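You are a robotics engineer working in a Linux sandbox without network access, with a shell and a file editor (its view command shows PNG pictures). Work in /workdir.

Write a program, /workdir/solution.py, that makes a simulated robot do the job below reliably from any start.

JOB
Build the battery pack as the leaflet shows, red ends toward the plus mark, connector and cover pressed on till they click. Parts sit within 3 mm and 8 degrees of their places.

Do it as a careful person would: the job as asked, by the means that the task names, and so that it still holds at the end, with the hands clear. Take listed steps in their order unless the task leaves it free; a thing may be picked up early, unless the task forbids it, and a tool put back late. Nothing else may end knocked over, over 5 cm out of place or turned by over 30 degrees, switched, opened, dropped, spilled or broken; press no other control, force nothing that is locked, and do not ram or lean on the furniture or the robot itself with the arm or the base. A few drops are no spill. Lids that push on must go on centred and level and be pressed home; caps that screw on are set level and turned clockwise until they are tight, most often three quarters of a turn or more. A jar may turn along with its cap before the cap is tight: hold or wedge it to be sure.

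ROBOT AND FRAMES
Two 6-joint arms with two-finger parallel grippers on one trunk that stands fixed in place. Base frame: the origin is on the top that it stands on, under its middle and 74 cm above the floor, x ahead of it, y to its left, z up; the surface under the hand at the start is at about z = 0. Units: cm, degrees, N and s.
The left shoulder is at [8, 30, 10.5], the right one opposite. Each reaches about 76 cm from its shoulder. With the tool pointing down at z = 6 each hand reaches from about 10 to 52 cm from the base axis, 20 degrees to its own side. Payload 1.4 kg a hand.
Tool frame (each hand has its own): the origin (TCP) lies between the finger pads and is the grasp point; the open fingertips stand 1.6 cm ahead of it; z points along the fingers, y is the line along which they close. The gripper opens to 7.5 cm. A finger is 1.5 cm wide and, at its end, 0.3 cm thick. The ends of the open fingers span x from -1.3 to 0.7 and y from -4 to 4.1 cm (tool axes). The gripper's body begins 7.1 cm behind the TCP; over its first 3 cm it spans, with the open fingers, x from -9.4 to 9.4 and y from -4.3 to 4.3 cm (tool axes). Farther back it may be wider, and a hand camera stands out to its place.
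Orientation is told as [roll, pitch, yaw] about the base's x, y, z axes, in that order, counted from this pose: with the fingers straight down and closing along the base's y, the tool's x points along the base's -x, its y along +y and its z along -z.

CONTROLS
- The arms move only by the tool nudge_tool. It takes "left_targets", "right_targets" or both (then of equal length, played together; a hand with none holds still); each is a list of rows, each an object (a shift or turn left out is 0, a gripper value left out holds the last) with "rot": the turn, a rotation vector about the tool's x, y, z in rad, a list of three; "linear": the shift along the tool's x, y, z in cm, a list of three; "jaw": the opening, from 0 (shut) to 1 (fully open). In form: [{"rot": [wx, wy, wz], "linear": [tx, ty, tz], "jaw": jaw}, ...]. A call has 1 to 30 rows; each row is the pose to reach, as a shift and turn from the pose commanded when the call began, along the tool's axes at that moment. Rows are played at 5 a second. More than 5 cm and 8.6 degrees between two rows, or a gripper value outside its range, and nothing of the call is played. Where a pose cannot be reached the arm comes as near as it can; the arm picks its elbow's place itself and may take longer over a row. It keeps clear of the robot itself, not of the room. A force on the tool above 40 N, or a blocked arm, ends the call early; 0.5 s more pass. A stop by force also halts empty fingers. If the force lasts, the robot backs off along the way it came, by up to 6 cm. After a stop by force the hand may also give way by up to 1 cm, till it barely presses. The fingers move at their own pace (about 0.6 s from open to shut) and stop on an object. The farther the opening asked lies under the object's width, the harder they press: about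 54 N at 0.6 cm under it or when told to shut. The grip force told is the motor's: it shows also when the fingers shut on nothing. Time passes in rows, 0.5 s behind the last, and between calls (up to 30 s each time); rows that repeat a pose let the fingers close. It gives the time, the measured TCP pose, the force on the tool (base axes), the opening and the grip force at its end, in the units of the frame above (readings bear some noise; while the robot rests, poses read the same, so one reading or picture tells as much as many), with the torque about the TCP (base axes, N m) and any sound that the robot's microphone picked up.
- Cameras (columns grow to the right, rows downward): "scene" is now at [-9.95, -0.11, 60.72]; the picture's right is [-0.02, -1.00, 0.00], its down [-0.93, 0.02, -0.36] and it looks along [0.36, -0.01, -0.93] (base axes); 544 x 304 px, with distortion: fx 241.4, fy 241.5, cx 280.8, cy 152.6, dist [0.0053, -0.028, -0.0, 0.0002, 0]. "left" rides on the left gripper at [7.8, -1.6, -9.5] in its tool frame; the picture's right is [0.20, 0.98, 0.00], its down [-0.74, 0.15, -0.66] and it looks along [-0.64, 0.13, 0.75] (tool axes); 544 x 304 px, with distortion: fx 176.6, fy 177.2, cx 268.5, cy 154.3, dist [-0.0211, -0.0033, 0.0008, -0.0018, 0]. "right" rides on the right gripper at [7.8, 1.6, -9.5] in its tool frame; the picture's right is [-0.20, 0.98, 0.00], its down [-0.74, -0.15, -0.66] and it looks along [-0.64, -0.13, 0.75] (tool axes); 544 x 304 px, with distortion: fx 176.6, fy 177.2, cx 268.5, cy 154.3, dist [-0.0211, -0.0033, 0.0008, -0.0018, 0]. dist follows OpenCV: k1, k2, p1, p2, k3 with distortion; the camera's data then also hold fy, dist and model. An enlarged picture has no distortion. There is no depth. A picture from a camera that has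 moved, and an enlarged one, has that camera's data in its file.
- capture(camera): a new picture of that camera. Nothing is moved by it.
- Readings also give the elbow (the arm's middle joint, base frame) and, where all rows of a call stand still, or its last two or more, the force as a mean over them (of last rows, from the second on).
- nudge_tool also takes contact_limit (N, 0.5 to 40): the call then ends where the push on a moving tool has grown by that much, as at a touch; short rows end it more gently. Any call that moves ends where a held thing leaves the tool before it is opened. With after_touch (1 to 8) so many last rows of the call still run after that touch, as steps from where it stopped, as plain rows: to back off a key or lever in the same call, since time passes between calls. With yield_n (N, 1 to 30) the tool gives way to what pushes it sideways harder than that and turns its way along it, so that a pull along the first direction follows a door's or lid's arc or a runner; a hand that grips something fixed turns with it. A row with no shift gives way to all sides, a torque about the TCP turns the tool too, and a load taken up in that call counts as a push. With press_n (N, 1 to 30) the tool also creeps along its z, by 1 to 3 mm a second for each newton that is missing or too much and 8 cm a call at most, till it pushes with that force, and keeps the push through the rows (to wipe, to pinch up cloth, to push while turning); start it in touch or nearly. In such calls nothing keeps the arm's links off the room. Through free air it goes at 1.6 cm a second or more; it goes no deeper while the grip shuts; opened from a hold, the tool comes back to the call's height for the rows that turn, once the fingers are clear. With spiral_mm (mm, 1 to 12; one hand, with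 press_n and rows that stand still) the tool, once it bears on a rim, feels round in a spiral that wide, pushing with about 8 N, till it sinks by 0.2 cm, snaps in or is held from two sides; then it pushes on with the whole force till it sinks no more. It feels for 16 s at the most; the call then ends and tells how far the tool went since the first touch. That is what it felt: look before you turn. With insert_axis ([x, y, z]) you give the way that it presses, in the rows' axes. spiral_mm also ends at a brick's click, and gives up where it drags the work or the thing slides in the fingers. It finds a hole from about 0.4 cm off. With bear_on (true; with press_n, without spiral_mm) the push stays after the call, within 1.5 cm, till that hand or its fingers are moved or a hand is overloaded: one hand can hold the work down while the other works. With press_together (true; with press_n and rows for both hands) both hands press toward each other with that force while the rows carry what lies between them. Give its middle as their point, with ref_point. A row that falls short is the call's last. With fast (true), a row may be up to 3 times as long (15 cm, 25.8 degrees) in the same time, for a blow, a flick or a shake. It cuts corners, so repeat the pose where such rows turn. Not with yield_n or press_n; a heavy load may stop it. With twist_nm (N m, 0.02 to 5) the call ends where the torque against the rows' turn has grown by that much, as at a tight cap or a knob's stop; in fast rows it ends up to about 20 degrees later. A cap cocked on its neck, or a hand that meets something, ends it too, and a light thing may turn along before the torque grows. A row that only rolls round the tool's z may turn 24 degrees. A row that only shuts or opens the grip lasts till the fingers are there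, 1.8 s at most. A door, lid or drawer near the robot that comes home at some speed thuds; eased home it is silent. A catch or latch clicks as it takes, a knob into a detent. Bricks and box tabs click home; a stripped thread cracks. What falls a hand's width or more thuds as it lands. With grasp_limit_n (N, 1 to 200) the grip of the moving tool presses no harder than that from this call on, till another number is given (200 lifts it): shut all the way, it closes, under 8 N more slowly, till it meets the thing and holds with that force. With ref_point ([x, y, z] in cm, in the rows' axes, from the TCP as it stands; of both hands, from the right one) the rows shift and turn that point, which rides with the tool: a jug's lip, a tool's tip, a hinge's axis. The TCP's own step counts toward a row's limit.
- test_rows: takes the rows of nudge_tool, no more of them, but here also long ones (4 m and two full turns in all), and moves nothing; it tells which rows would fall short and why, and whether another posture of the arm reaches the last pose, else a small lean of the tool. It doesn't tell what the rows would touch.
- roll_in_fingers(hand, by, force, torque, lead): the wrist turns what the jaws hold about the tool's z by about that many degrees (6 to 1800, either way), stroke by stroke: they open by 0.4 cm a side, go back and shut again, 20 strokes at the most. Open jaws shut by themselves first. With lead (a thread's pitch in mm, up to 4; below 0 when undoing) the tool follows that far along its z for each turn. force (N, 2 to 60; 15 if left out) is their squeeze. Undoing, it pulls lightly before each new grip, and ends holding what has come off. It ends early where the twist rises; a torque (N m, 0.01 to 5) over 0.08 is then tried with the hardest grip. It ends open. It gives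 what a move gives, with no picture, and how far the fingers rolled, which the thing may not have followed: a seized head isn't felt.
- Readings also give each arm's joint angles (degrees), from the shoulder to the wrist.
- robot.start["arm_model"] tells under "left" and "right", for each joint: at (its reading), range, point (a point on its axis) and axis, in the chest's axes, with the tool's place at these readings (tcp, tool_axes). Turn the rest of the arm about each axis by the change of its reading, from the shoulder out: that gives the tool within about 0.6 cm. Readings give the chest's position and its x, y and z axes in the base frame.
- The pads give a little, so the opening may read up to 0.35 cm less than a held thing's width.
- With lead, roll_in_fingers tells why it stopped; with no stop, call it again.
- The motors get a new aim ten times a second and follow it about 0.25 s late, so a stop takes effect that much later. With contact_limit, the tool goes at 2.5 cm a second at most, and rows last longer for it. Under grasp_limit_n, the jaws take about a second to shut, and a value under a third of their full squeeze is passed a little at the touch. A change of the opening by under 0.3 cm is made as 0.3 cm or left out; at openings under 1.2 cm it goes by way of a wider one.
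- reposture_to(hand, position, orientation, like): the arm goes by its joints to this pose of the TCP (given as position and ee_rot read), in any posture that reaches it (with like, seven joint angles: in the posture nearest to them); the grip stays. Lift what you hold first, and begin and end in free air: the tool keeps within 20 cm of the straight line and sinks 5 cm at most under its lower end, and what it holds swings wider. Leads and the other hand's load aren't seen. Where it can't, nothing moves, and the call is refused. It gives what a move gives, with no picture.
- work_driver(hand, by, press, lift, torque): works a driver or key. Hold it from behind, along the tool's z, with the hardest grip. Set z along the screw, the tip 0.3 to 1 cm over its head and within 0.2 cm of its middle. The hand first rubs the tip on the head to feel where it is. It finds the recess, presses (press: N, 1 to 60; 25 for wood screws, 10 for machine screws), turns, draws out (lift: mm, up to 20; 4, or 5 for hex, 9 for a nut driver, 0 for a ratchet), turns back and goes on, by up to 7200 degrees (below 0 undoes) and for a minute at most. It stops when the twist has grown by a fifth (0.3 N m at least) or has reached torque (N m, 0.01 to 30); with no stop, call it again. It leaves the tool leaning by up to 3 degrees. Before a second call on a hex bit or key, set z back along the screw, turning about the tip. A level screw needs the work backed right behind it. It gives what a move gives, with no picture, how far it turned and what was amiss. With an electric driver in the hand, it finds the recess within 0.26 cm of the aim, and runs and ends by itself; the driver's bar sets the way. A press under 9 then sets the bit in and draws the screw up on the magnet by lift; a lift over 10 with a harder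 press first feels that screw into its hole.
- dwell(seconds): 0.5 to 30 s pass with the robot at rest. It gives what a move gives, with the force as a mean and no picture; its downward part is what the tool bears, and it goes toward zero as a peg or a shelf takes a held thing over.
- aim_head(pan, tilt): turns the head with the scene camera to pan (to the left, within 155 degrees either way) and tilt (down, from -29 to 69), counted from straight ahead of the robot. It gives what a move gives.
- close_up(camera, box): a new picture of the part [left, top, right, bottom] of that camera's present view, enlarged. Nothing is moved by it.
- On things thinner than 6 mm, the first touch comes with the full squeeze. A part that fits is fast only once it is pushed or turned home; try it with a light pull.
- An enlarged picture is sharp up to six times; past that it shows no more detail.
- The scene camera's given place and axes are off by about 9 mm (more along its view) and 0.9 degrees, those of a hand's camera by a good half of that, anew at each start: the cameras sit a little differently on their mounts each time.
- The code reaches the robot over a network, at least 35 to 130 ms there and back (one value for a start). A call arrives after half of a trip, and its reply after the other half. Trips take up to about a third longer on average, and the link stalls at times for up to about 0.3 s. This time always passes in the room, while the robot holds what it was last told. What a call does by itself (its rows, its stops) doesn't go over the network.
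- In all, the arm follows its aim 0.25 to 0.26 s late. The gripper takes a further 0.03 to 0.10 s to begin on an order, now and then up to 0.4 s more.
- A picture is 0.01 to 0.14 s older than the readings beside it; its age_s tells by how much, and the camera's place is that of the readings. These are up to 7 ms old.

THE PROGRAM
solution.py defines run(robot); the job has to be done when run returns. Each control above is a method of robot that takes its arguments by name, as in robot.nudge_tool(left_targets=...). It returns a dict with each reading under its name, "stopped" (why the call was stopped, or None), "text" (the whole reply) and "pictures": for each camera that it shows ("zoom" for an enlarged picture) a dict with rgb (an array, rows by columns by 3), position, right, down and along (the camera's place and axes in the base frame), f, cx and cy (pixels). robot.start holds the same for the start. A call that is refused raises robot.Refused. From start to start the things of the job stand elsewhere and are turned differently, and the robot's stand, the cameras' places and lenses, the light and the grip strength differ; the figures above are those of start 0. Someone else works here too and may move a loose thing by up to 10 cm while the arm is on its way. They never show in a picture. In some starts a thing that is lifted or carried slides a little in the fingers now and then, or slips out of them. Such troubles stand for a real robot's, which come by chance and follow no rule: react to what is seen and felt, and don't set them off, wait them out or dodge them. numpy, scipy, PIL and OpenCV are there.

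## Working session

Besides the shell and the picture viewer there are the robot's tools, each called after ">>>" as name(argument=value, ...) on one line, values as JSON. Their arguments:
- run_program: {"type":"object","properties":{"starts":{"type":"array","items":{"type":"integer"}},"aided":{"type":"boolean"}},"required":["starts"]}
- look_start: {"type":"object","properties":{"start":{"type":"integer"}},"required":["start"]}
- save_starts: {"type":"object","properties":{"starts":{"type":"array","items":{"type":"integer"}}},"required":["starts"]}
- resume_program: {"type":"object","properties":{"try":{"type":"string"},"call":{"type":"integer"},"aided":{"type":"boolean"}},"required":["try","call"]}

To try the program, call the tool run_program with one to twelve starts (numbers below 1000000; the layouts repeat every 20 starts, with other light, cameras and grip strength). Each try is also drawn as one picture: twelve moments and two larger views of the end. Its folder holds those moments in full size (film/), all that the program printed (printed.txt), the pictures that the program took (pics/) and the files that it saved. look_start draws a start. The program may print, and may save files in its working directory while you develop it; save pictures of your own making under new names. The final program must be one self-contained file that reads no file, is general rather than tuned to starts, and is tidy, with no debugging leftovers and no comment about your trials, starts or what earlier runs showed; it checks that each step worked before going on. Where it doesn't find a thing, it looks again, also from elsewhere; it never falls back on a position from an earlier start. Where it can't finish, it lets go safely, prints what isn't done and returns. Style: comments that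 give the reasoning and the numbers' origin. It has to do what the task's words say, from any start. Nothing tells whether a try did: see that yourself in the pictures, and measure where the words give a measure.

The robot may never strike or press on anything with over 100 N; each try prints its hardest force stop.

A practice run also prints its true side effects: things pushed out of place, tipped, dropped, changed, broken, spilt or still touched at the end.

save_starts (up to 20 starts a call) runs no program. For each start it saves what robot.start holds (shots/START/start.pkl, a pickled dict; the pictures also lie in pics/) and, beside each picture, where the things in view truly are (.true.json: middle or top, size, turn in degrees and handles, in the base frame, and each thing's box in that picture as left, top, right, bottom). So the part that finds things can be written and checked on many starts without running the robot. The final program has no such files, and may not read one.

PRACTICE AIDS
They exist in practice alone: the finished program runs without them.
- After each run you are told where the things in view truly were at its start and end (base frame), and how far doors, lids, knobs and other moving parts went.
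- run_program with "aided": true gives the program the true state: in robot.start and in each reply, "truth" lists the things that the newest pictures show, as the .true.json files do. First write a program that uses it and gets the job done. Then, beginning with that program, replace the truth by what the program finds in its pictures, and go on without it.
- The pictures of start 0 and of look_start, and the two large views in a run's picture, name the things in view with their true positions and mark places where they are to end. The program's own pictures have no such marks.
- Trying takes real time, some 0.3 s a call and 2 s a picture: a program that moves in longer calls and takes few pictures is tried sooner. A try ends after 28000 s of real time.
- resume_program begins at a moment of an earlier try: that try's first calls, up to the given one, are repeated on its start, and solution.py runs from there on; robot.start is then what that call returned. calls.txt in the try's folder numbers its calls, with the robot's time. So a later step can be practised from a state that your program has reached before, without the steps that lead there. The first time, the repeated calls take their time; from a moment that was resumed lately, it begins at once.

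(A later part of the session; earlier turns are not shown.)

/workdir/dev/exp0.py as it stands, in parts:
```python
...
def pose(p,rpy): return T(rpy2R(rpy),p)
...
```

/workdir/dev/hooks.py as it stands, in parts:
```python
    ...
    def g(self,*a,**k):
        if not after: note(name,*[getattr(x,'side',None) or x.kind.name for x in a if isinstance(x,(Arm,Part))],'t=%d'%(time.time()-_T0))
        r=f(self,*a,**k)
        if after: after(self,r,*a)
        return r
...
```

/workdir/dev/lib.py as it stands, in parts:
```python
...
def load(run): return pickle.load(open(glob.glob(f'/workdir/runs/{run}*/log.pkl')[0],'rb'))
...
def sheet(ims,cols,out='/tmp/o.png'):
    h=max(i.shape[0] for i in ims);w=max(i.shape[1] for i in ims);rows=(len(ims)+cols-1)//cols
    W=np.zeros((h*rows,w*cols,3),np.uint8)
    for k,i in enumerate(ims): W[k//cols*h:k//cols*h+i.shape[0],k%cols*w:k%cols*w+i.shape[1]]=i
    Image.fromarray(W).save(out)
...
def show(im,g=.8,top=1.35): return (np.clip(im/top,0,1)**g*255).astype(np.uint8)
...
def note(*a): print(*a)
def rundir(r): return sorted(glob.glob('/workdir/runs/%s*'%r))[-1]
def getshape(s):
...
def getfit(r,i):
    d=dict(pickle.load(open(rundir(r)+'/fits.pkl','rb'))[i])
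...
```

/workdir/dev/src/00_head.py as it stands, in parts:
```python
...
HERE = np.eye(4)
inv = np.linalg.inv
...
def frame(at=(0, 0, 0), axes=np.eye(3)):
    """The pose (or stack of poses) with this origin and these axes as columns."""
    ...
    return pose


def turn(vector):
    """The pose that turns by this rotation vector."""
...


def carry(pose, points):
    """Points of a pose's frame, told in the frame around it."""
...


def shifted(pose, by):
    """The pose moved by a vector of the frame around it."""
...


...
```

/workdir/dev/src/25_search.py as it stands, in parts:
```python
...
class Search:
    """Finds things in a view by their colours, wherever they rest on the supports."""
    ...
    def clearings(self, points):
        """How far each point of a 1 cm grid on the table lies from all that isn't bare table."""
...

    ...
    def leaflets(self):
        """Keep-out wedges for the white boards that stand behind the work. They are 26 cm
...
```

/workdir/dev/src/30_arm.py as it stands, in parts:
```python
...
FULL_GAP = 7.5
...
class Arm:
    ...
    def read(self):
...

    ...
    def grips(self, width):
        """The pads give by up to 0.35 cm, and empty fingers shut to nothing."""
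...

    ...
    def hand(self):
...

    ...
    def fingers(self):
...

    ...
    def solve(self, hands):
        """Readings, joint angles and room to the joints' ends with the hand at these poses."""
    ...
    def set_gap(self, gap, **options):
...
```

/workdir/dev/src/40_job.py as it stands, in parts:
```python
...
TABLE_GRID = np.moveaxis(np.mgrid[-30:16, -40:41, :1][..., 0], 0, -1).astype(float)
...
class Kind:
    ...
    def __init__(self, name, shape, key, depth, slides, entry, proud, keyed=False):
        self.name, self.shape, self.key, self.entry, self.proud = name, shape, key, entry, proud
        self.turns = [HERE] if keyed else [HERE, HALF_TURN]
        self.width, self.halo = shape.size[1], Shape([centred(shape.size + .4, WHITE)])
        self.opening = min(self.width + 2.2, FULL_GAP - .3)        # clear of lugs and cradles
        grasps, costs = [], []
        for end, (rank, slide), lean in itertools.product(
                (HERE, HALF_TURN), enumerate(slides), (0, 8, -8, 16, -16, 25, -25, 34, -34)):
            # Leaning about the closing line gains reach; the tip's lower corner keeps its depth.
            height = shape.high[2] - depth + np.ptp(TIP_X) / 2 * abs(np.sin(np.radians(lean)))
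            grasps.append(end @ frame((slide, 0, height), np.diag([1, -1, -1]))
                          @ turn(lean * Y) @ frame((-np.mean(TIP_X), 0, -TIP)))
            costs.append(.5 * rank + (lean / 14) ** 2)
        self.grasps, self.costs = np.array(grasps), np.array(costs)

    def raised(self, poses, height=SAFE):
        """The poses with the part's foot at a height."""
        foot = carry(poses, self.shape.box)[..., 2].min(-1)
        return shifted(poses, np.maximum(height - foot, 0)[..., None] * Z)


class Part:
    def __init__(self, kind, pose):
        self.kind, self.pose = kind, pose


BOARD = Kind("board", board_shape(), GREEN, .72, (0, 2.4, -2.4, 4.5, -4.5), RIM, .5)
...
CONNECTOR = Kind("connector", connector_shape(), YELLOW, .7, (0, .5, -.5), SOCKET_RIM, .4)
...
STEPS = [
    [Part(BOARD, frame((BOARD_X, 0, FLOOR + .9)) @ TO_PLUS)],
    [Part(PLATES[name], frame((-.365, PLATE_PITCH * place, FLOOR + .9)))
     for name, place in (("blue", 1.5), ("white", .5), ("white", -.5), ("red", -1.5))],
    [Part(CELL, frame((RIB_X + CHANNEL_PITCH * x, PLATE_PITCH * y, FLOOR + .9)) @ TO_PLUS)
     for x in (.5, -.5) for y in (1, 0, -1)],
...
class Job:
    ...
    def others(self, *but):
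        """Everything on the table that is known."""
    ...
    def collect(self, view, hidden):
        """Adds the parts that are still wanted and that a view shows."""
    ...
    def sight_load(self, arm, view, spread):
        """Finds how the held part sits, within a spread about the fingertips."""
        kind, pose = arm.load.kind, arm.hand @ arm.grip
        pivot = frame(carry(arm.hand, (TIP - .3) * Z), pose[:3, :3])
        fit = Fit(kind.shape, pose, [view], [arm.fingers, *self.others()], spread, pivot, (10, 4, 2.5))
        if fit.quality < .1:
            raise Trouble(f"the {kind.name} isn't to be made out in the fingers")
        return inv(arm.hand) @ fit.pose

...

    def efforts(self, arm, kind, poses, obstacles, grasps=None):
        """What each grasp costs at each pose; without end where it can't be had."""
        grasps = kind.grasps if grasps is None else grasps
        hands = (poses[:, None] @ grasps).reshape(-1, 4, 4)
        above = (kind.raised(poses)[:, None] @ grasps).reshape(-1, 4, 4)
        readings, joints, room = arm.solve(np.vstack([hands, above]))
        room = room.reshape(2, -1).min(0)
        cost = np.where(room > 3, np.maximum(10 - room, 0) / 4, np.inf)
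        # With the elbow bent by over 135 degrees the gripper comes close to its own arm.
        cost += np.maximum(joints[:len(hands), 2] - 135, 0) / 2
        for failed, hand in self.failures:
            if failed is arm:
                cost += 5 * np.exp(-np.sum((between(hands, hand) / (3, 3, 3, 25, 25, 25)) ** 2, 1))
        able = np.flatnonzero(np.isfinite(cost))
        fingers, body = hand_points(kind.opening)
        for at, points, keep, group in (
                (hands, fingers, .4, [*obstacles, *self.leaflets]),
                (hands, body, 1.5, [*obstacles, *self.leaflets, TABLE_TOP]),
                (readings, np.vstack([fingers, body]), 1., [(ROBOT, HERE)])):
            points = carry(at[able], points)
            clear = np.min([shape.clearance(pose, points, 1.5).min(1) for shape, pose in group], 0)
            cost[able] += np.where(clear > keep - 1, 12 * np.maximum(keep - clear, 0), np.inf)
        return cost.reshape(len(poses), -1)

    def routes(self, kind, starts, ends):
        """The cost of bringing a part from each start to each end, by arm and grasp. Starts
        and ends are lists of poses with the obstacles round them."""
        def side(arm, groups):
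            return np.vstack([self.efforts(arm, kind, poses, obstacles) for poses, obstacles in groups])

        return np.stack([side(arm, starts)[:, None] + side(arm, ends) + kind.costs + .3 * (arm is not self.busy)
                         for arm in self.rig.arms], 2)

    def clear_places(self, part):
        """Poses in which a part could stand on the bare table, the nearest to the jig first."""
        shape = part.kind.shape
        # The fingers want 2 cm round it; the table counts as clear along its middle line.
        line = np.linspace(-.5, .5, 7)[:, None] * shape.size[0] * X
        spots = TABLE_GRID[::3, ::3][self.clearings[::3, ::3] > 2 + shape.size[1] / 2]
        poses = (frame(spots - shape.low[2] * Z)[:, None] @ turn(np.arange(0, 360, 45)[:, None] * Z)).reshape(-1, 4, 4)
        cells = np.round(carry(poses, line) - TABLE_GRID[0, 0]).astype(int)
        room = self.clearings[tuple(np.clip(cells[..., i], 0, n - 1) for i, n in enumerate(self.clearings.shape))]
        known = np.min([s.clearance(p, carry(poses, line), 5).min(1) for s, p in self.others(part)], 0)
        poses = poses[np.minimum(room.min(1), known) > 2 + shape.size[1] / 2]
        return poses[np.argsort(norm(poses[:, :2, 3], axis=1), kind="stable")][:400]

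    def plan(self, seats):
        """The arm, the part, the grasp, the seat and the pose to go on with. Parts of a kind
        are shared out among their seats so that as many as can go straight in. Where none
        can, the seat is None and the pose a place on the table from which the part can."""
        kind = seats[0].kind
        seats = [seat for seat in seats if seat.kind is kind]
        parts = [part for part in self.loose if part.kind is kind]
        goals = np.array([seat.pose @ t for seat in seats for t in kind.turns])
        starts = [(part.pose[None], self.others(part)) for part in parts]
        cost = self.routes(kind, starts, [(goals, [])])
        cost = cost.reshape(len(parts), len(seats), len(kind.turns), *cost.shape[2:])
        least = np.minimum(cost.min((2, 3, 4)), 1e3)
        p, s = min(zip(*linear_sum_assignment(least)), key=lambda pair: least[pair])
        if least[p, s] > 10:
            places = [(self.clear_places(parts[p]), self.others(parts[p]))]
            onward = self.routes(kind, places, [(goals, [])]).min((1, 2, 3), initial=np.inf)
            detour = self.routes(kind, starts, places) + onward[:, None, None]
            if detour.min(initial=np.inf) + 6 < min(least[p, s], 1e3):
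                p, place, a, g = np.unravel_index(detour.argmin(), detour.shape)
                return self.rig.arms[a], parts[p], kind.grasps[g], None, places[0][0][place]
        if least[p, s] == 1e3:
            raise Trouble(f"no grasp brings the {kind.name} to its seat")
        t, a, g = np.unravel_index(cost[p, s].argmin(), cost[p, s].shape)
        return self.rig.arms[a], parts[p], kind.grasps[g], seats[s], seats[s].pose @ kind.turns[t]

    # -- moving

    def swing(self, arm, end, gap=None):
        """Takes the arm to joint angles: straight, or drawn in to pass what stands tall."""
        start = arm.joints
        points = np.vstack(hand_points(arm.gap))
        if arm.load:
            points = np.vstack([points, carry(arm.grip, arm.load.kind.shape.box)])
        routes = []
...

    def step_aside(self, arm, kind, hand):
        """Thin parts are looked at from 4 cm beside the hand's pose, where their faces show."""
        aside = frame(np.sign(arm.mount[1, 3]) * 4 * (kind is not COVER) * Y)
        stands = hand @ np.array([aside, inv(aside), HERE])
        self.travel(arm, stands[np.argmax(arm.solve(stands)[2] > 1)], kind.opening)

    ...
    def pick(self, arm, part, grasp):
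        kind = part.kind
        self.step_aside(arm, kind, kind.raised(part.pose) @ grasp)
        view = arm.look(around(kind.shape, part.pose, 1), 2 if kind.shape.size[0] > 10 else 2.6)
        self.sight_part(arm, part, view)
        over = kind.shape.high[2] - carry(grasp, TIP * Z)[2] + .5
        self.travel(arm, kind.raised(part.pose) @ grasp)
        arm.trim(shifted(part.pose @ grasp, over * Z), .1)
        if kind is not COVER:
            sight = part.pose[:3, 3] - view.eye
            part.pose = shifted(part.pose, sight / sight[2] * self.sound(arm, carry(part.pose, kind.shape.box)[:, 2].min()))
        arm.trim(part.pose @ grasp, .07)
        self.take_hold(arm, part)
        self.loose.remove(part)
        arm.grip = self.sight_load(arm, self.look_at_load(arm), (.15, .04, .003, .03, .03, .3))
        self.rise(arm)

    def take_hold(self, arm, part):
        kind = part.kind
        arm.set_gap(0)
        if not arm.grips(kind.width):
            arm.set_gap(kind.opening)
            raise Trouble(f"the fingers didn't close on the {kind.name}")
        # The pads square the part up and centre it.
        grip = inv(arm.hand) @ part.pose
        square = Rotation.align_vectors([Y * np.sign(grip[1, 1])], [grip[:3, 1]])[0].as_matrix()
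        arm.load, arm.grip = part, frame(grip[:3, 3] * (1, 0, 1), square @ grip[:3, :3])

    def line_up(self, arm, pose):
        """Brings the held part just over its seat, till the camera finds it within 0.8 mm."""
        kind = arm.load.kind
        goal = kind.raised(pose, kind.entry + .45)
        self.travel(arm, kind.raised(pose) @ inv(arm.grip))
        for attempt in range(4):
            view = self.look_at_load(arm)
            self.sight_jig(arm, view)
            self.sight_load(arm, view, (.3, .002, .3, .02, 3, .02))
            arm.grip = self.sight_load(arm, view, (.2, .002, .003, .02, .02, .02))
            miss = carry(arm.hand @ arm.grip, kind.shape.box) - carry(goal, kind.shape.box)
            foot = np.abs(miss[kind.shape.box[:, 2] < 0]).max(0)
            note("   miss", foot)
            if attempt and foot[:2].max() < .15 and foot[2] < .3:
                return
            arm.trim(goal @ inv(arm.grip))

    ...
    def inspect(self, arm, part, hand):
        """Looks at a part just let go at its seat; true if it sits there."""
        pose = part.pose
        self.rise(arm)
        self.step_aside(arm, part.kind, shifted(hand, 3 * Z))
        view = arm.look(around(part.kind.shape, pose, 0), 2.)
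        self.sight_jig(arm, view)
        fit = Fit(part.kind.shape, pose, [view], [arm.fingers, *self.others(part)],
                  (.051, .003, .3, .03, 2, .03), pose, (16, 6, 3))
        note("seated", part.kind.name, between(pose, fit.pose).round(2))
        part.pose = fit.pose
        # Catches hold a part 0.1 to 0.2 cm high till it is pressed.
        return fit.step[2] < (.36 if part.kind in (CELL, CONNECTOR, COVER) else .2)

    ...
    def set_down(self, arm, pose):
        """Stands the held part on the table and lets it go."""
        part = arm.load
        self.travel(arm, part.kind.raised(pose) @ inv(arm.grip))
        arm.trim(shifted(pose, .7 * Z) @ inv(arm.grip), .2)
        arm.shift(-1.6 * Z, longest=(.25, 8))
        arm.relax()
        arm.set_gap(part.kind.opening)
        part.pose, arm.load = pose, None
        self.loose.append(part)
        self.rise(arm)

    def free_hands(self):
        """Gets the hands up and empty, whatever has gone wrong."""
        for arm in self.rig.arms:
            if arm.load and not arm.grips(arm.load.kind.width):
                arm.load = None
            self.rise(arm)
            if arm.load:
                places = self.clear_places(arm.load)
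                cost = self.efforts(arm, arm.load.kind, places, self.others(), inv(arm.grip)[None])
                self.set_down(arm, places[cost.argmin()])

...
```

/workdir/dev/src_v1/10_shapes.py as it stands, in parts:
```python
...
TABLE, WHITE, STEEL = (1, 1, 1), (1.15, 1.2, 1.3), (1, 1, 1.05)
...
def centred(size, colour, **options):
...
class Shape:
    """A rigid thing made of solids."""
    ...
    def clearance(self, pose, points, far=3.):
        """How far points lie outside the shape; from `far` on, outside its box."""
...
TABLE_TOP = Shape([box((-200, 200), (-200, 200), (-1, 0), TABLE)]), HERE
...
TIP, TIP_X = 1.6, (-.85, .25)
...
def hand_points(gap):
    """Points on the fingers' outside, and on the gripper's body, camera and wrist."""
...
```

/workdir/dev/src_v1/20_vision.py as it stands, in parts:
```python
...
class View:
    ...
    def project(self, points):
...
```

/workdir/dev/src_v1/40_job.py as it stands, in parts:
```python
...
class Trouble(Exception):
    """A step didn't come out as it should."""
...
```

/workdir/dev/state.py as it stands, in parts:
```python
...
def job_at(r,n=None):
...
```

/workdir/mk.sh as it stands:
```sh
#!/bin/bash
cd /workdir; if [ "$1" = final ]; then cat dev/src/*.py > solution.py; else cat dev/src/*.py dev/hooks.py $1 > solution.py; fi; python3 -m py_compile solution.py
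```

```bash
cd /workdir; sed -i 's/C\[3\]\[2\]/C[2][2]/' /tmp/p.py; ls runs | grep -E '^02[5-9]|^03' | tr '\n' ' '; (OMP_NUM_THREADS=1 python3 /tmp/p.py 0 2 3 6 8 10 > /tmp/a.txt 2>&1 &  OMP_NUM_THREADS=1 python3 /tmp/p.py 12 15 16 17 18 19 > /tmp/b.txt 2>&1; wait); cat /tmp/a.txt /tmp/b.txt
```

```text
025_start0 025_start1 025_start4 025_start5 025_start7 025_start9 026_start0 027_start0 028_start10 028_start12 028_start13 028_start14 028_start15 028_start16 028_start18 028_start19 028_start2 028_start3 028_start6 028_start8 029_start13 030_start13 030_start14 030_start15 030_start8 031_start13 Traceback (most recent call last):
  File "/tmp/p.py", line 4, in <module>
    r='028_start'+n;j=job_at(r);g=getfit(r,0);v=g['v'];v.pose=inv(g['pose'])@v.pose;t=time.time()
                      ~~~~~~^^^
  File "<string>", line 5, in job_at
  File "<string>", line 48, in rundir
IndexError: list index out of range
12 13 5s [('co', 11.0, 9.0), ('bo', 0.0, -24.0), ('co', -25.0, 2.0), ('bl', -12.0, -17.0), ('wh', -12.0, -22.0), ('wh', -12.0, -6.0), ('re', -12.0, -12.0)] rrlrrllrrlrll 6s
15 13 6s [('co', 10.0, 10.0), ('bo', 1.0, -22.0), ('co', 13.0, -28.0), ('bl', -12.0, -17.0), ('wh', -12.0, -22.0), ('wh', -12.0, -6.0), ('re', -12.0, -12.0)] rllrrllrlrrrl 6s
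16 13 6s [('co', 9.0, 11.0), ('bo', 7.0, -15.0), ('co', -4.0, -18.0), ('bl', -12.0, -17.0), ('wh', -12.0, -22.0), ('wh', -12.0, -7.0), ('re', -12.0, -12.0)] rlrlrlllrrrrl 7s
Traceback (most recent call last):
  File "/tmp/p.py", line 4, in <module>
    r='028_start'+n;j=job_at(r);g=getfit(r,0);v=g['v'];v.pose=inv(g['pose'])@v.pose;t=time.time()
                      ~~~~~~^^^
  File "<string>", line 5, in job_at
  File "<string>", line 48, in rundir
IndexError: list index out of range
```

```bash
cd /workdir; sed -i "s/r='028_start'+n;/r=('025' if n in '0 1 4 5 7 9'.split() else '028')+'_start'+n+'\/'[:0];/" /tmp/p.py; sed -i "s#def rundir(r): return sorted(glob.glob('/workdir/runs/%s\*'%r))\[-1\]#def rundir(r): return '/workdir/runs/'+r if os.path.isdir('/workdir/runs/'+r) else sorted(glob.glob('/workdir/runs/%s*'%r))[-1]#" dev/lib.py; (OMP_NUM_THREADS=1 python3 /tmp/p.py 2 3 6 8 10 13 14 > /tmp/a.txt 2>&1 &  OMP_NUM_THREADS=1 python3 /tmp/p.py 18 19 0 1 4 5 7 9 > /tmp/b.txt 2>&1; wait); cat /tmp/a.txt /tmp/b.txt
```

```text
2 13 9s [('co', 10.0, 9.0), ('bo', -1.0, -20.0), ('co', 13.0, -10.0), ('bl', -12.0, -17.0), ('wh', -13.0, -7.0), ('wh', -12.0, -22.0), ('re', -12.0, -12.0)] rllrrlllrllTraceback (most recent call last):
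  File "/tmp/p.py", line 13, in <module>
    arm,part,grasp,seat,pose=j.plan(seats)
                             ~~~~~~^^^^^^^
  File "/workdir/dev/src/40_job.py", line 322, in plan
    raise Trouble(f"no grasp brings the {kind.name} to its seat")
Trouble: no grasp brings the connector to its seat
18 13 7s [('co', 8.0, 13.0), ('bo', -10.0, -33.0), ('co', -20.0, -10.0), ('bl', -12.0, -17.0), ('wh', -12.0, -7.0), ('wh', -12.0, -22.0), ('re', -12.0, -12.0)] rlllllllllrll 8s
19 13 8s [('co', 10.0, 23.0), ('bo', -31.0, -8.0), ('co', 5.0, -29.0), ('bl', -12.0, -17.0), ('wh', -12.0, -22.0), ('wh', -13.0, -6.0), ('re', -12.0, -12.0)] lrrrrrllrrrrl 8s
0 13 5s [('co', 10.0, 11.0), ('bo', -28.0, -16.0), ('co', 8.0, -5.0), ('bl', -12.0, -17.0), ('wh', -12.0, -22.0), ('wh', -12.0, -6.0), ('re', -12.0, -12.0)] lrlrrllrrrdetour cell [  0. -19.] rrl 52s
1 13 8s [('co', 12.0, 10.0), ('bo', 5.0, -19.0), ('co', 5.0, 13.0), ('bl', -12.0, -17.0), ('wh', -12.0, -22.0), ('wh', -12.0, -6.0), ('re', -12.0, -12.0)] rlrlrllrlrrll 73s
4 13 5s [('co', 9.0, 15.0), ('bo', -8.0, -30.0), ('co', 5.0, -20.0), ('bl', -12.0, -17.0), ('wh', -13.0, -22.0), ('wh', -12.0, -7.0), ('re', -12.0, -12.0)] rrrlrlrllrrrl 5s
5 13 6s [('co', 9.0, 13.0), ('bo', 4.0, -23.0), ('co', -2.0, -23.0), ('bl', -12.0, -17.0), ('wh', -12.0, -22.0), ('wh', -11.0, -7.0), ('re', -12.0, -12.0)] rllrrllllrlrl 6s
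7 13 5s [('co', 9.0, 16.0), ('bo', 2.0, -29.0), ('co', -21.0, -2.0), ('bl', -12.0, -17.0), ('wh', -12.0, -6.0), ('wh', -12.0, -22.0), ('re', -12.0, -12.0)] rrrrrrrrrrlrl 5s
9 13 5s [('co', 10.0, 13.0), ('bo', -7.0, -35.0), ('co', -16.0, -30.0), ('bl', -12.0, -17.0), ('wh', -12.0, -22.0), ('wh', -13.0, -6.0), ('re', -12.0, -12.0)] rrrlrrlllrrrl 6s
```

```bash
cd /workdir; cat > /tmp/q.py <<'E'
exec(open('/workdir/dev/state.py').read())
note=lambda *a:None
r='028_start2';j=job_at(r);g=getfit(r,0);v=g['v'];v.pose=inv(g['pose'])@v.pose
j.leaflets=list(Search(v,[TABLE_TOP]).leaflets())
for s,p in j.leaflets: print(s.low,s.high)
p=[p for p in j.loose if p.kind is CONNECTOR][0];print(p.pose)
K=CONNECTOR
for arm in j.rig.arms:
    print(arm.side)
    hands=p.pose@K.grasps
    print(arm.solve(hands)[2].reshape(2,3,9)[:,0].round(0))
    print(j.efforts(arm,K,p.pose[None],j.others(p)).reshape(2,3,9)[:,0].round(1))
    f,b=hand_points(K.opening)
    print(j.leaflets[0][0].clearance(HERE,carry(hands,b),3).min(1).reshape(2,3,9)[:,0].round(1))
    goals=np.array([STEPS[3][0].pose@t for t in K.turns]);print(j.efforts(arm,K,goals,[]).reshape(2,2,3,9)[:,:,0].round(1))
im=show(v.image)
sheet([cv2.resize(im,None,fx=.6,fy=.6,interpolation=cv2.INTER_AREA)],1)
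E
OMP_NUM_THREADS=1 python3 /tmp/q.py; grep -E "TROUBLE|plan" runs/028_start2/notes.txt | tail -5 | cut -c1-200
```

```text
[10.911 97.587  0.   ] [ 40.911 122.053  26.   ]
[ 16.234 -28.773   0.   ] [46.234 30.363 26.   ]
[16.422 48.488  0.   ] [ 46.422 115.188  26.   ]
[[  0.7     0.714   0.     13.53 ]
 [ -0.714   0.7     0.    -10.479]
 [  0.      0.      1.      0.8  ]
 [  0.      0.      0.      1.   ]]
left
[[-1. -1. -1. -1. -1. -1. -1. -1. -1.]
 [-1. -1. -1. -1. -1. -1. 13. -1. 50.]]
[[inf inf inf inf inf inf inf inf inf]
 [inf inf inf inf inf inf inf inf 2.3]]
[[ 98.4  96.6 100.1  94.9 101.2  93.  102.5  90.9 103.9]
 [ 98.7  99.7  97.5 100.8  96.5 102.1  95.5 103.5  94.8]]
[[[inf inf inf inf inf inf inf inf inf]
  [inf inf inf inf  0. inf  0. inf  0.]]

 [[inf inf inf inf  0. inf  0. inf  0.]
  [inf inf inf inf inf inf inf inf inf]]]
right
[[-1.  0. -1.  7. -1. 11. -1. 14. -1.]
 [-1. -1. -1. -1. -1. -1.  3. -1. 10.]]
[[inf inf inf inf inf inf inf 1.6 inf]
 [inf inf inf inf inf inf inf inf inf]]
[[ 98.4  96.6 100.1  94.9 101.2  93.  102.5  90.9 103.9]
 [ 98.7  99.7  97.5 100.8  96.5 102.1  95.5 103.5  94.8]]
[[[inf inf inf inf inf inf inf inf inf]
  [0.1 inf 0.  inf 0.  inf 0.  inf 0. ]]

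 [[0.1 inf 0.  inf 0.  inf 0.  inf 0. ]
  [inf inf inf inf inf inf inf inf inf]]]
[39] plan right board [ -0.18 -20.15   0.9 ] grasp [-3.13  0.    1.79] [ 0.28 -0.   -0.96] seat [2.4 0.  2.1]
[80] plan left blue plate [-12.18 -17.03   1.4 ] grasp [0.3  0.   1.78] [ 0.  0. -1.] seat [-0.36 10.65  2.1 ]
[151] plan left white plate [-12.33  -6.62   1.4 ] grasp [0.3  0.   1.78] [ 0.  0. -1.] seat [-0.36  3.55  2.1 ]
[187] plan right white plate [-12.37 -22.15   1.4 ] grasp [0.52 0.   1.8 ] [-0.14  0.   -0.99] seat [-0.36 -3.55  2.1 ]
[420] TROUBLE the white plate doesn't go into its seat
```

View /tmp/o.png

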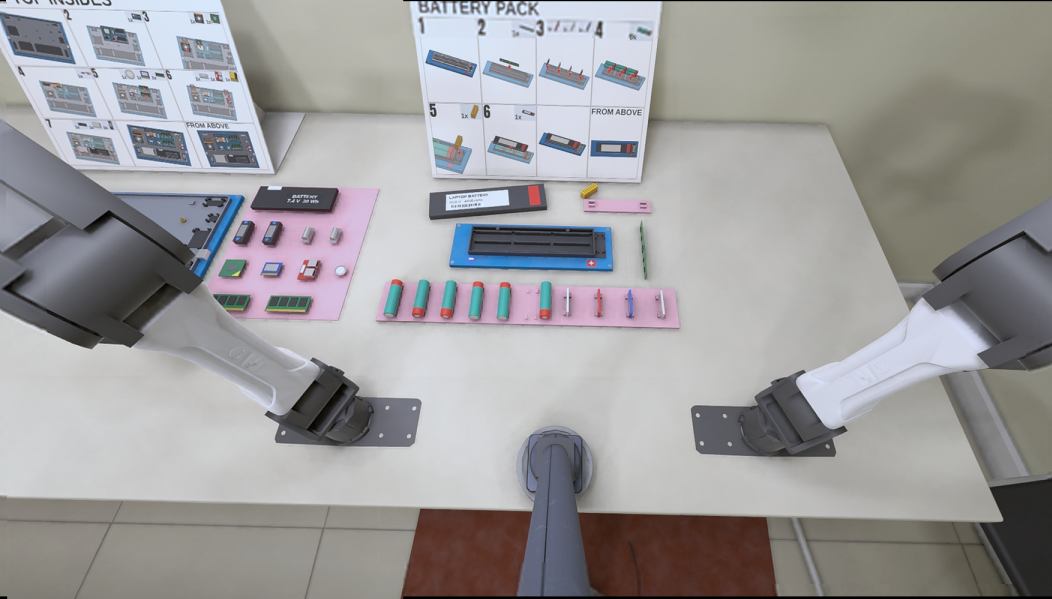

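```bash
cd /workdir; cat > /tmp/q.py <<'E'
exec(open('/workdir/dev/state.py').read())
note=lambda *a:None
r='028_start2';j=job_at(r);g=getfit(r,0);v=g['v'];v.pose=inv(g['pose'])@v.pose
j.loose=[];C=pickle.load(open(rundir(r)+'/calls.pkl','rb'));keep=dict(j.rig.readings);j.rig.readings.update(C[2][2])
j.leaflets=list(Search(v,[TABLE_TOP]).leaflets())
S=j.collect(v,[a.limbs for a in j.rig.arms]);j.clearings=S.clearings(TABLE_GRID);j.rig.readings.update(keep)
p=[p for p in j.loose if p.kind is CONNECTOR][0];print(p.pose[:2])
K=CONNECTOR
for arm in j.rig.arms:
    print(j.efforts(arm,K,p.pose[None],j.others(p)).reshape(2,3,9).min(1).round(1))
P=j.clear_places(p);print(len(P));im=show(v.image).copy()
im=(im*(.6+.4*S.open[...,None])).astype(np.uint8)
for q in TABLE_GRID[j.clearings>0]: cv2.circle(im,tuple(v.project(q).astype(int).tolist()),2,(255,0,0),-1)
for q in P: cv2.circle(im,tuple(v.project(q[:3,3]).astype(int).tolist()),4,(0,0,255),-1)
sheet([cv2.resize(im,None,fx=.6,fy=.6,interpolation=cv2.INTER_AREA)],1)
E
OMP_NUM_THREADS=1 python3 /tmp/q.py
```

```text
[[ -0.689  -0.725   0.     13.417]
 [  0.725  -0.689  -0.    -10.465]]
[[inf inf inf inf inf inf inf inf 2.2]
 [inf inf inf inf inf inf inf inf inf]]
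[[inf inf inf inf inf inf inf inf inf]
 [inf inf inf inf inf inf inf inf inf]]
400
```

View /tmp/o.png

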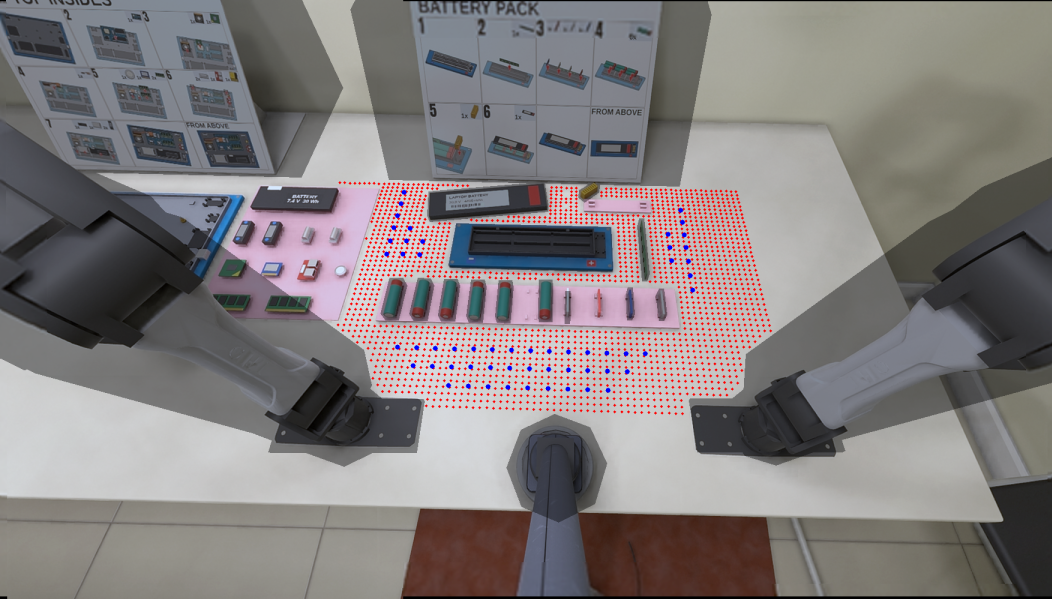

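```bash
cd /workdir; sed -i '/^P=j.clear_places/,$d' /tmp/q.py; cat >> /tmp/q.py <<'E'
goals=np.array([STEPS[3][0].pose@t for t in K.turns])
c=j.routes(K,[(p.pose[None],j.others(p))],[(goals,[])]);print(c.min(-1))
for arm in j.rig.arms:
    print(arm.side,j.efforts(arm,K,p.pose[None],j.others(p)).reshape(2,3,9)[...,-2:].round(1).tolist(), j.efforts(arm,K,goals,[]).reshape(2,2,3,9)[...,-2:].round(1).tolist())
    hands=p.pose@K.grasps;above=K.raised(p.pose)@K.grasps
    print(arm.solve(hands)[2].reshape(2,3,9)[:,0].round(0),arm.solve(above)[2].reshape(2,3,9)[:,0].round(0))
    f,b=hand_points(K.opening)
    print(j.leaflets[1][0].clearance(HERE,carry(hands,b),3).min(1).reshape(2,3,9)[:,0].round(1))
print(j.rig.arms[0].linkage.range)
E
OMP_NUM_THREADS=1 python3 /tmp/q.py
```

```text
[[ -0.689  -0.725   0.     13.417]
 [  0.725  -0.689  -0.    -10.465]]
[[inf inf inf inf inf inf inf inf 2.2]
 [inf inf inf inf inf inf inf inf inf]]
[[inf inf inf inf inf inf inf inf inf]
 [inf inf inf inf inf inf inf inf inf]]
[[[  inf   inf]
  [8.429   inf]]]
left [[[inf, 2.2], [inf, 2.2], [inf, 2.2]], [[inf, inf], [inf, inf], [inf, inf]]] [[[[inf, inf], [inf, inf], [inf, inf]], [[inf, 0.0], [inf, 0.0], [inf, 0.0]]], [[[inf, 0.0], [inf, 0.0], [inf, 0.0]], [[inf, inf], [inf, inf], [inf, inf]]]]
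[[-1. -1. -1. -1. -1. -1. 17. -1. 50.]
 [-1. -1. -1. -1. -1. -1. -1. -1. -1.]] [[-1. -1. -1. -1. -1. -1. -1. -1. 40.]
 [-1. -1. -1. -1. -1. -1. -1. -1. -1.]]
[[-1.2 -2.5  0.2 -3.7  1.6 -5.   3.  -6.9  3.2]
 [-1.6 -0.2 -2.9  1.3 -4.1  2.9 -5.4  3.3 -6.2]]
right [[[inf, inf], [inf, inf], [inf, inf]], [[inf, inf], [inf, inf], [inf, inf]]] [[[[inf, inf], [inf, inf], [inf, inf]], [[inf, 0.0], [inf, 0.0], [inf, 0.0]]], [[[inf, 0.0], [inf, 0.0], [inf, 0.0]], [[inf, inf], [inf, inf], [inf, inf]]]]
[[-1. -1. -1. -1. -1. -1.  2. -1.  9.]
 [-1. -1. -1.  6. -1. 10. -1. 13. -1.]] [[-1. -1. -1. -1. -1. -1. -1. -1. -1.]
 [-1. -1. -1. -1. -1. -1. -1.  2. -1.]]
[[-1.2 -2.5  0.2 -3.7  1.6 -5.   3.  -6.9  3.2]
 [-1.6 -0.2 -2.9  1.3 -4.1  2.9 -5.4  3.3 -6.2]]
[[-148.  173.]
 [ -88.  118.]
 [   2.  175.]
 [ -88.   88.]
 [   2.  178.]
 [-118.  118.]]
```

```bash
cd /workdir; python3 - <<'E'
import re
f='dev/src/40_job.py';s=open(f).read()
def rep(a,b,n=1):
    global s
    assert s.count(a)==n,(a,s.count(a));s=s.replace(a,b)
a=s.index('        self.width, self.halo = ');b=s.index('    def raised(')
s=s[:a]+'''        self.width, self.halo = shape.size[1], Shape([centred(shape.size + .4, WHITE)])
        holds = [(yaw, slide, .5 * rank) for yaw in (0, 180) for rank, slide in enumerate(slides)]
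        if shape.size[0] < 5:       # a short part can be shifted about by its ends, too
            holds += [(90, 0, 1), (-90, 0, 1)]
        grasps, costs = [], []
        for (yaw, slide, cost), lean in itertools.product(holds, (0, 8, -8, 16, -16, 25, -25, 34, -34)):
            # Leaning about the closing line gains reach; the tip's lower corner keeps its depth.
            height = shape.high[2] - depth + np.ptp(TIP_X) / 2 * abs(np.sin(np.radians(lean)))
            grasps.append(turn(yaw * Z) @ frame((slide, 0, height), np.diag([1, -1, -1]))
                          @ turn(lean * Y) @ frame((-np.mean(TIP_X), 0, -TIP)))
            costs.append(cost + (lean / 14) ** 2)
        self.grasps, self.costs = np.array(grasps), np.array(costs)
        self.endwise = np.abs(self.grasps[:, 0, 1]) > .5

    def span(self, grasp):
        """The part's size between the fingers."""
        return np.abs(grasp[:3, 1]) @ self.shape.size

    def opening(self, grasp):
        """Wide enough to clear the lugs and cradles that parts stand in."""
        return min(self.span(grasp) + 2.2, FULL_GAP - .3)

'''+s[b:]
rep('''        pivot = frame(carry(arm.hand, (TIP - .3) * Z), pose[:3, :3])
''','''        closing, up = arm.hand[:3, 1], pose[:3, 2]
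        pivot = frame(carry(arm.hand, (TIP - .3) * Z), np.c_[np.cross(closing, up), closing, up])
''')
rep('''    def efforts(self, arm, kind, poses, obstacles, grasps=None):
        """What each grasp costs at each pose; without end where it can't be had."""
        grasps = kind.grasps if grasps is None else grasps
''','''    def efforts(self, arm, kind, grasps, poses, obstacles):
        """What each grasp costs at each pose; without end where it can't be had."""
''')
rep('''        fingers, body = hand_points(kind.opening)
''','''        fingers, body = (np.array(points)[able % len(grasps)]
                         for points in zip(*[hand_points(kind.opening(grasp)) for grasp in grasps]))
''')
rep("(readings, np.vstack([fingers, body]), 1.","(readings, np.hstack([fingers, body]), 1.")
a=s.index('    def routes(');b=s.index('    def clear_places(')
s=s[:a]+s[b:]
rep('''        spots = TABLE_GRID[::3, ::3][self.clearings[::3, ::3] > 2 + shape.size[1] / 2]''','''        spots = TABLE_GRID[::2, ::6][self.clearings[::2, ::6] > 2 + shape.size[1] / 2]''')
rep('kind="stable")][:400]','kind="stable")][:240]')
a=s.index('        goals = np.array([seat.pose @ t');b=s.index('    # -- moving')
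s=s[:a]+'''
        def costs(poses, obstacles):        # by pose, arm and grasp
            return np.stack([self.efforts(arm, kind, kind.grasps, np.array(poses), obstacles)
                             for arm in self.rig.arms], 1)

        taking = np.vstack([costs([part.pose], self.others(part)) for part in parts]) + kind.costs
        taking += [[.3 * (arm is not self.busy)] for arm in self.rig.arms]
        seating = np.array([costs([seat.pose @ t for t in kind.turns], []) for seat in seats])
        seating[..., kind.endwise] = np.inf
        direct = taking[:, None, None] + seating
        least = np.minimum(direct.min((2, 3, 4)), 1e3)
        p, s = min(zip(*linear_sum_assignment(least)), key=lambda pair: least[pair])
        if least[p, s] > 10 and len(places := self.clear_places(parts[p])):
            resting = costs(places, self.others(parts[p]))
            onward = (resting + kind.costs + seating[s].min(0)).min((1, 2), keepdims=True)
            detour = taking[p] + resting + onward
            if detour.min() + 6 < least[p, s]:
                place, a, g = np.unravel_index(detour.argmin(), detour.shape)
                return self.rig.arms[a], parts[p], kind.grasps[g], None, places[place]
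        if least[p, s] == 1e3:
            raise Trouble(f"no grasp brings the {kind.name} to its seat")
        t, a, g = np.unravel_index(direct[p, s].argmin(), direct[p, s].shape)
        return self.rig.arms[a], parts[p], kind.grasps[g], seats[s], seats[s].pose @ kind.turns[t]

'''+s[b:]
rep('''    def step_aside(self, arm, kind, hand):''','''    def step_aside(self, arm, kind, hand, gap):''')
rep('''> 1)], kind.opening)''','''> 1)], gap)''')
rep('''self.step_aside(arm, kind, kind.raised(part.pose) @ grasp)''','''self.step_aside(arm, kind, kind.raised(part.pose) @ grasp, kind.opening(grasp))''')
rep('''self.step_aside(arm, part.kind, shifted(hand, 3 * Z))''','''self.step_aside(arm, part.kind, shifted(hand, 3 * Z), part.kind.opening(inv(pose) @ hand))''')
a=s.index('    def take_hold(');b=s.index('    def line_up(')
s=s[:a]+'''    def take_hold(self, arm, part):
        kind = part.kind
        arm.set_gap(0)
        # The pads square the part up and centre it.
        grip = inv(arm.hand) @ part.pose
        square = Rotation.align_vectors([Y], [grip[:3, :3] @ np.round(grip[1, :3])])[0].as_matrix()
        grip = frame(grip[:3, 3] * (1, 0, 1), square @ grip[:3, :3])
        if not arm.grips(kind.span(inv(grip))):
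            arm.set_gap(kind.opening(inv(grip)))
            raise Trouble(f"the fingers didn't close on the {kind.name}")
        arm.load, arm.grip = part, grip

'''+s[b:]
rep("arm.set_gap(part.kind.opening)","arm.set_gap(part.kind.opening(inv(arm.grip)))")
rep("not arm.grips(arm.load.kind.width)","not arm.grips(arm.load.kind.span(inv(arm.grip)))")
rep("self.efforts(arm, arm.load.kind, places, self.others(), inv(arm.grip)[None])","self.efforts(arm, arm.load.kind, inv(arm.grip)[None], places, self.others())")
open(f,'w').write(s)
E
sed -i '/if n==.10.:/,$d' /tmp/p.py
(OMP_NUM_THREADS=1 python3 /tmp/p.py 2 3 6 8 10 13 14 > /tmp/a.txt 2>&1 &  OMP_NUM_THREADS=1 python3 /tmp/p.py 0 1 12 15 > /tmp/b.txt 2>&1; wait); cat /tmp/a.txt /tmp/b.txt | sed 's/\[(.*)\]//'
```

```text
2 13 6s  rllrrlllrlldetour connector [-20.  -4.] rl 33s
3 12 6s  miss llrrlrllrlrl 7s
6 12 5s  miss llrrlrrlllrl 7s
8 13 6s  rrrrrrrrrrrrdetour cover [-22.   2.] r 10s
10 13 4s  rrlrrrllrrrrl 9s
13 13 6s  rllrrlllrllrl 8s
14 13 5s  rrrrrrrlrrrrl 8s
0 13 5s  lrlrrllrrrdetour cell [ 0. 20.] lrl 21s
1 13 6s  rlrlrllrlrrdetour connector [-20.   2.] rl 32s
12 13 4s  rrlrrllrrlrll 8s
15 13 6s  rllrrllrlrrrl 8s
```

```bash
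cd /workdir; ./mk.sh; python3 -c "import solution"
```

```text
(no output)
```

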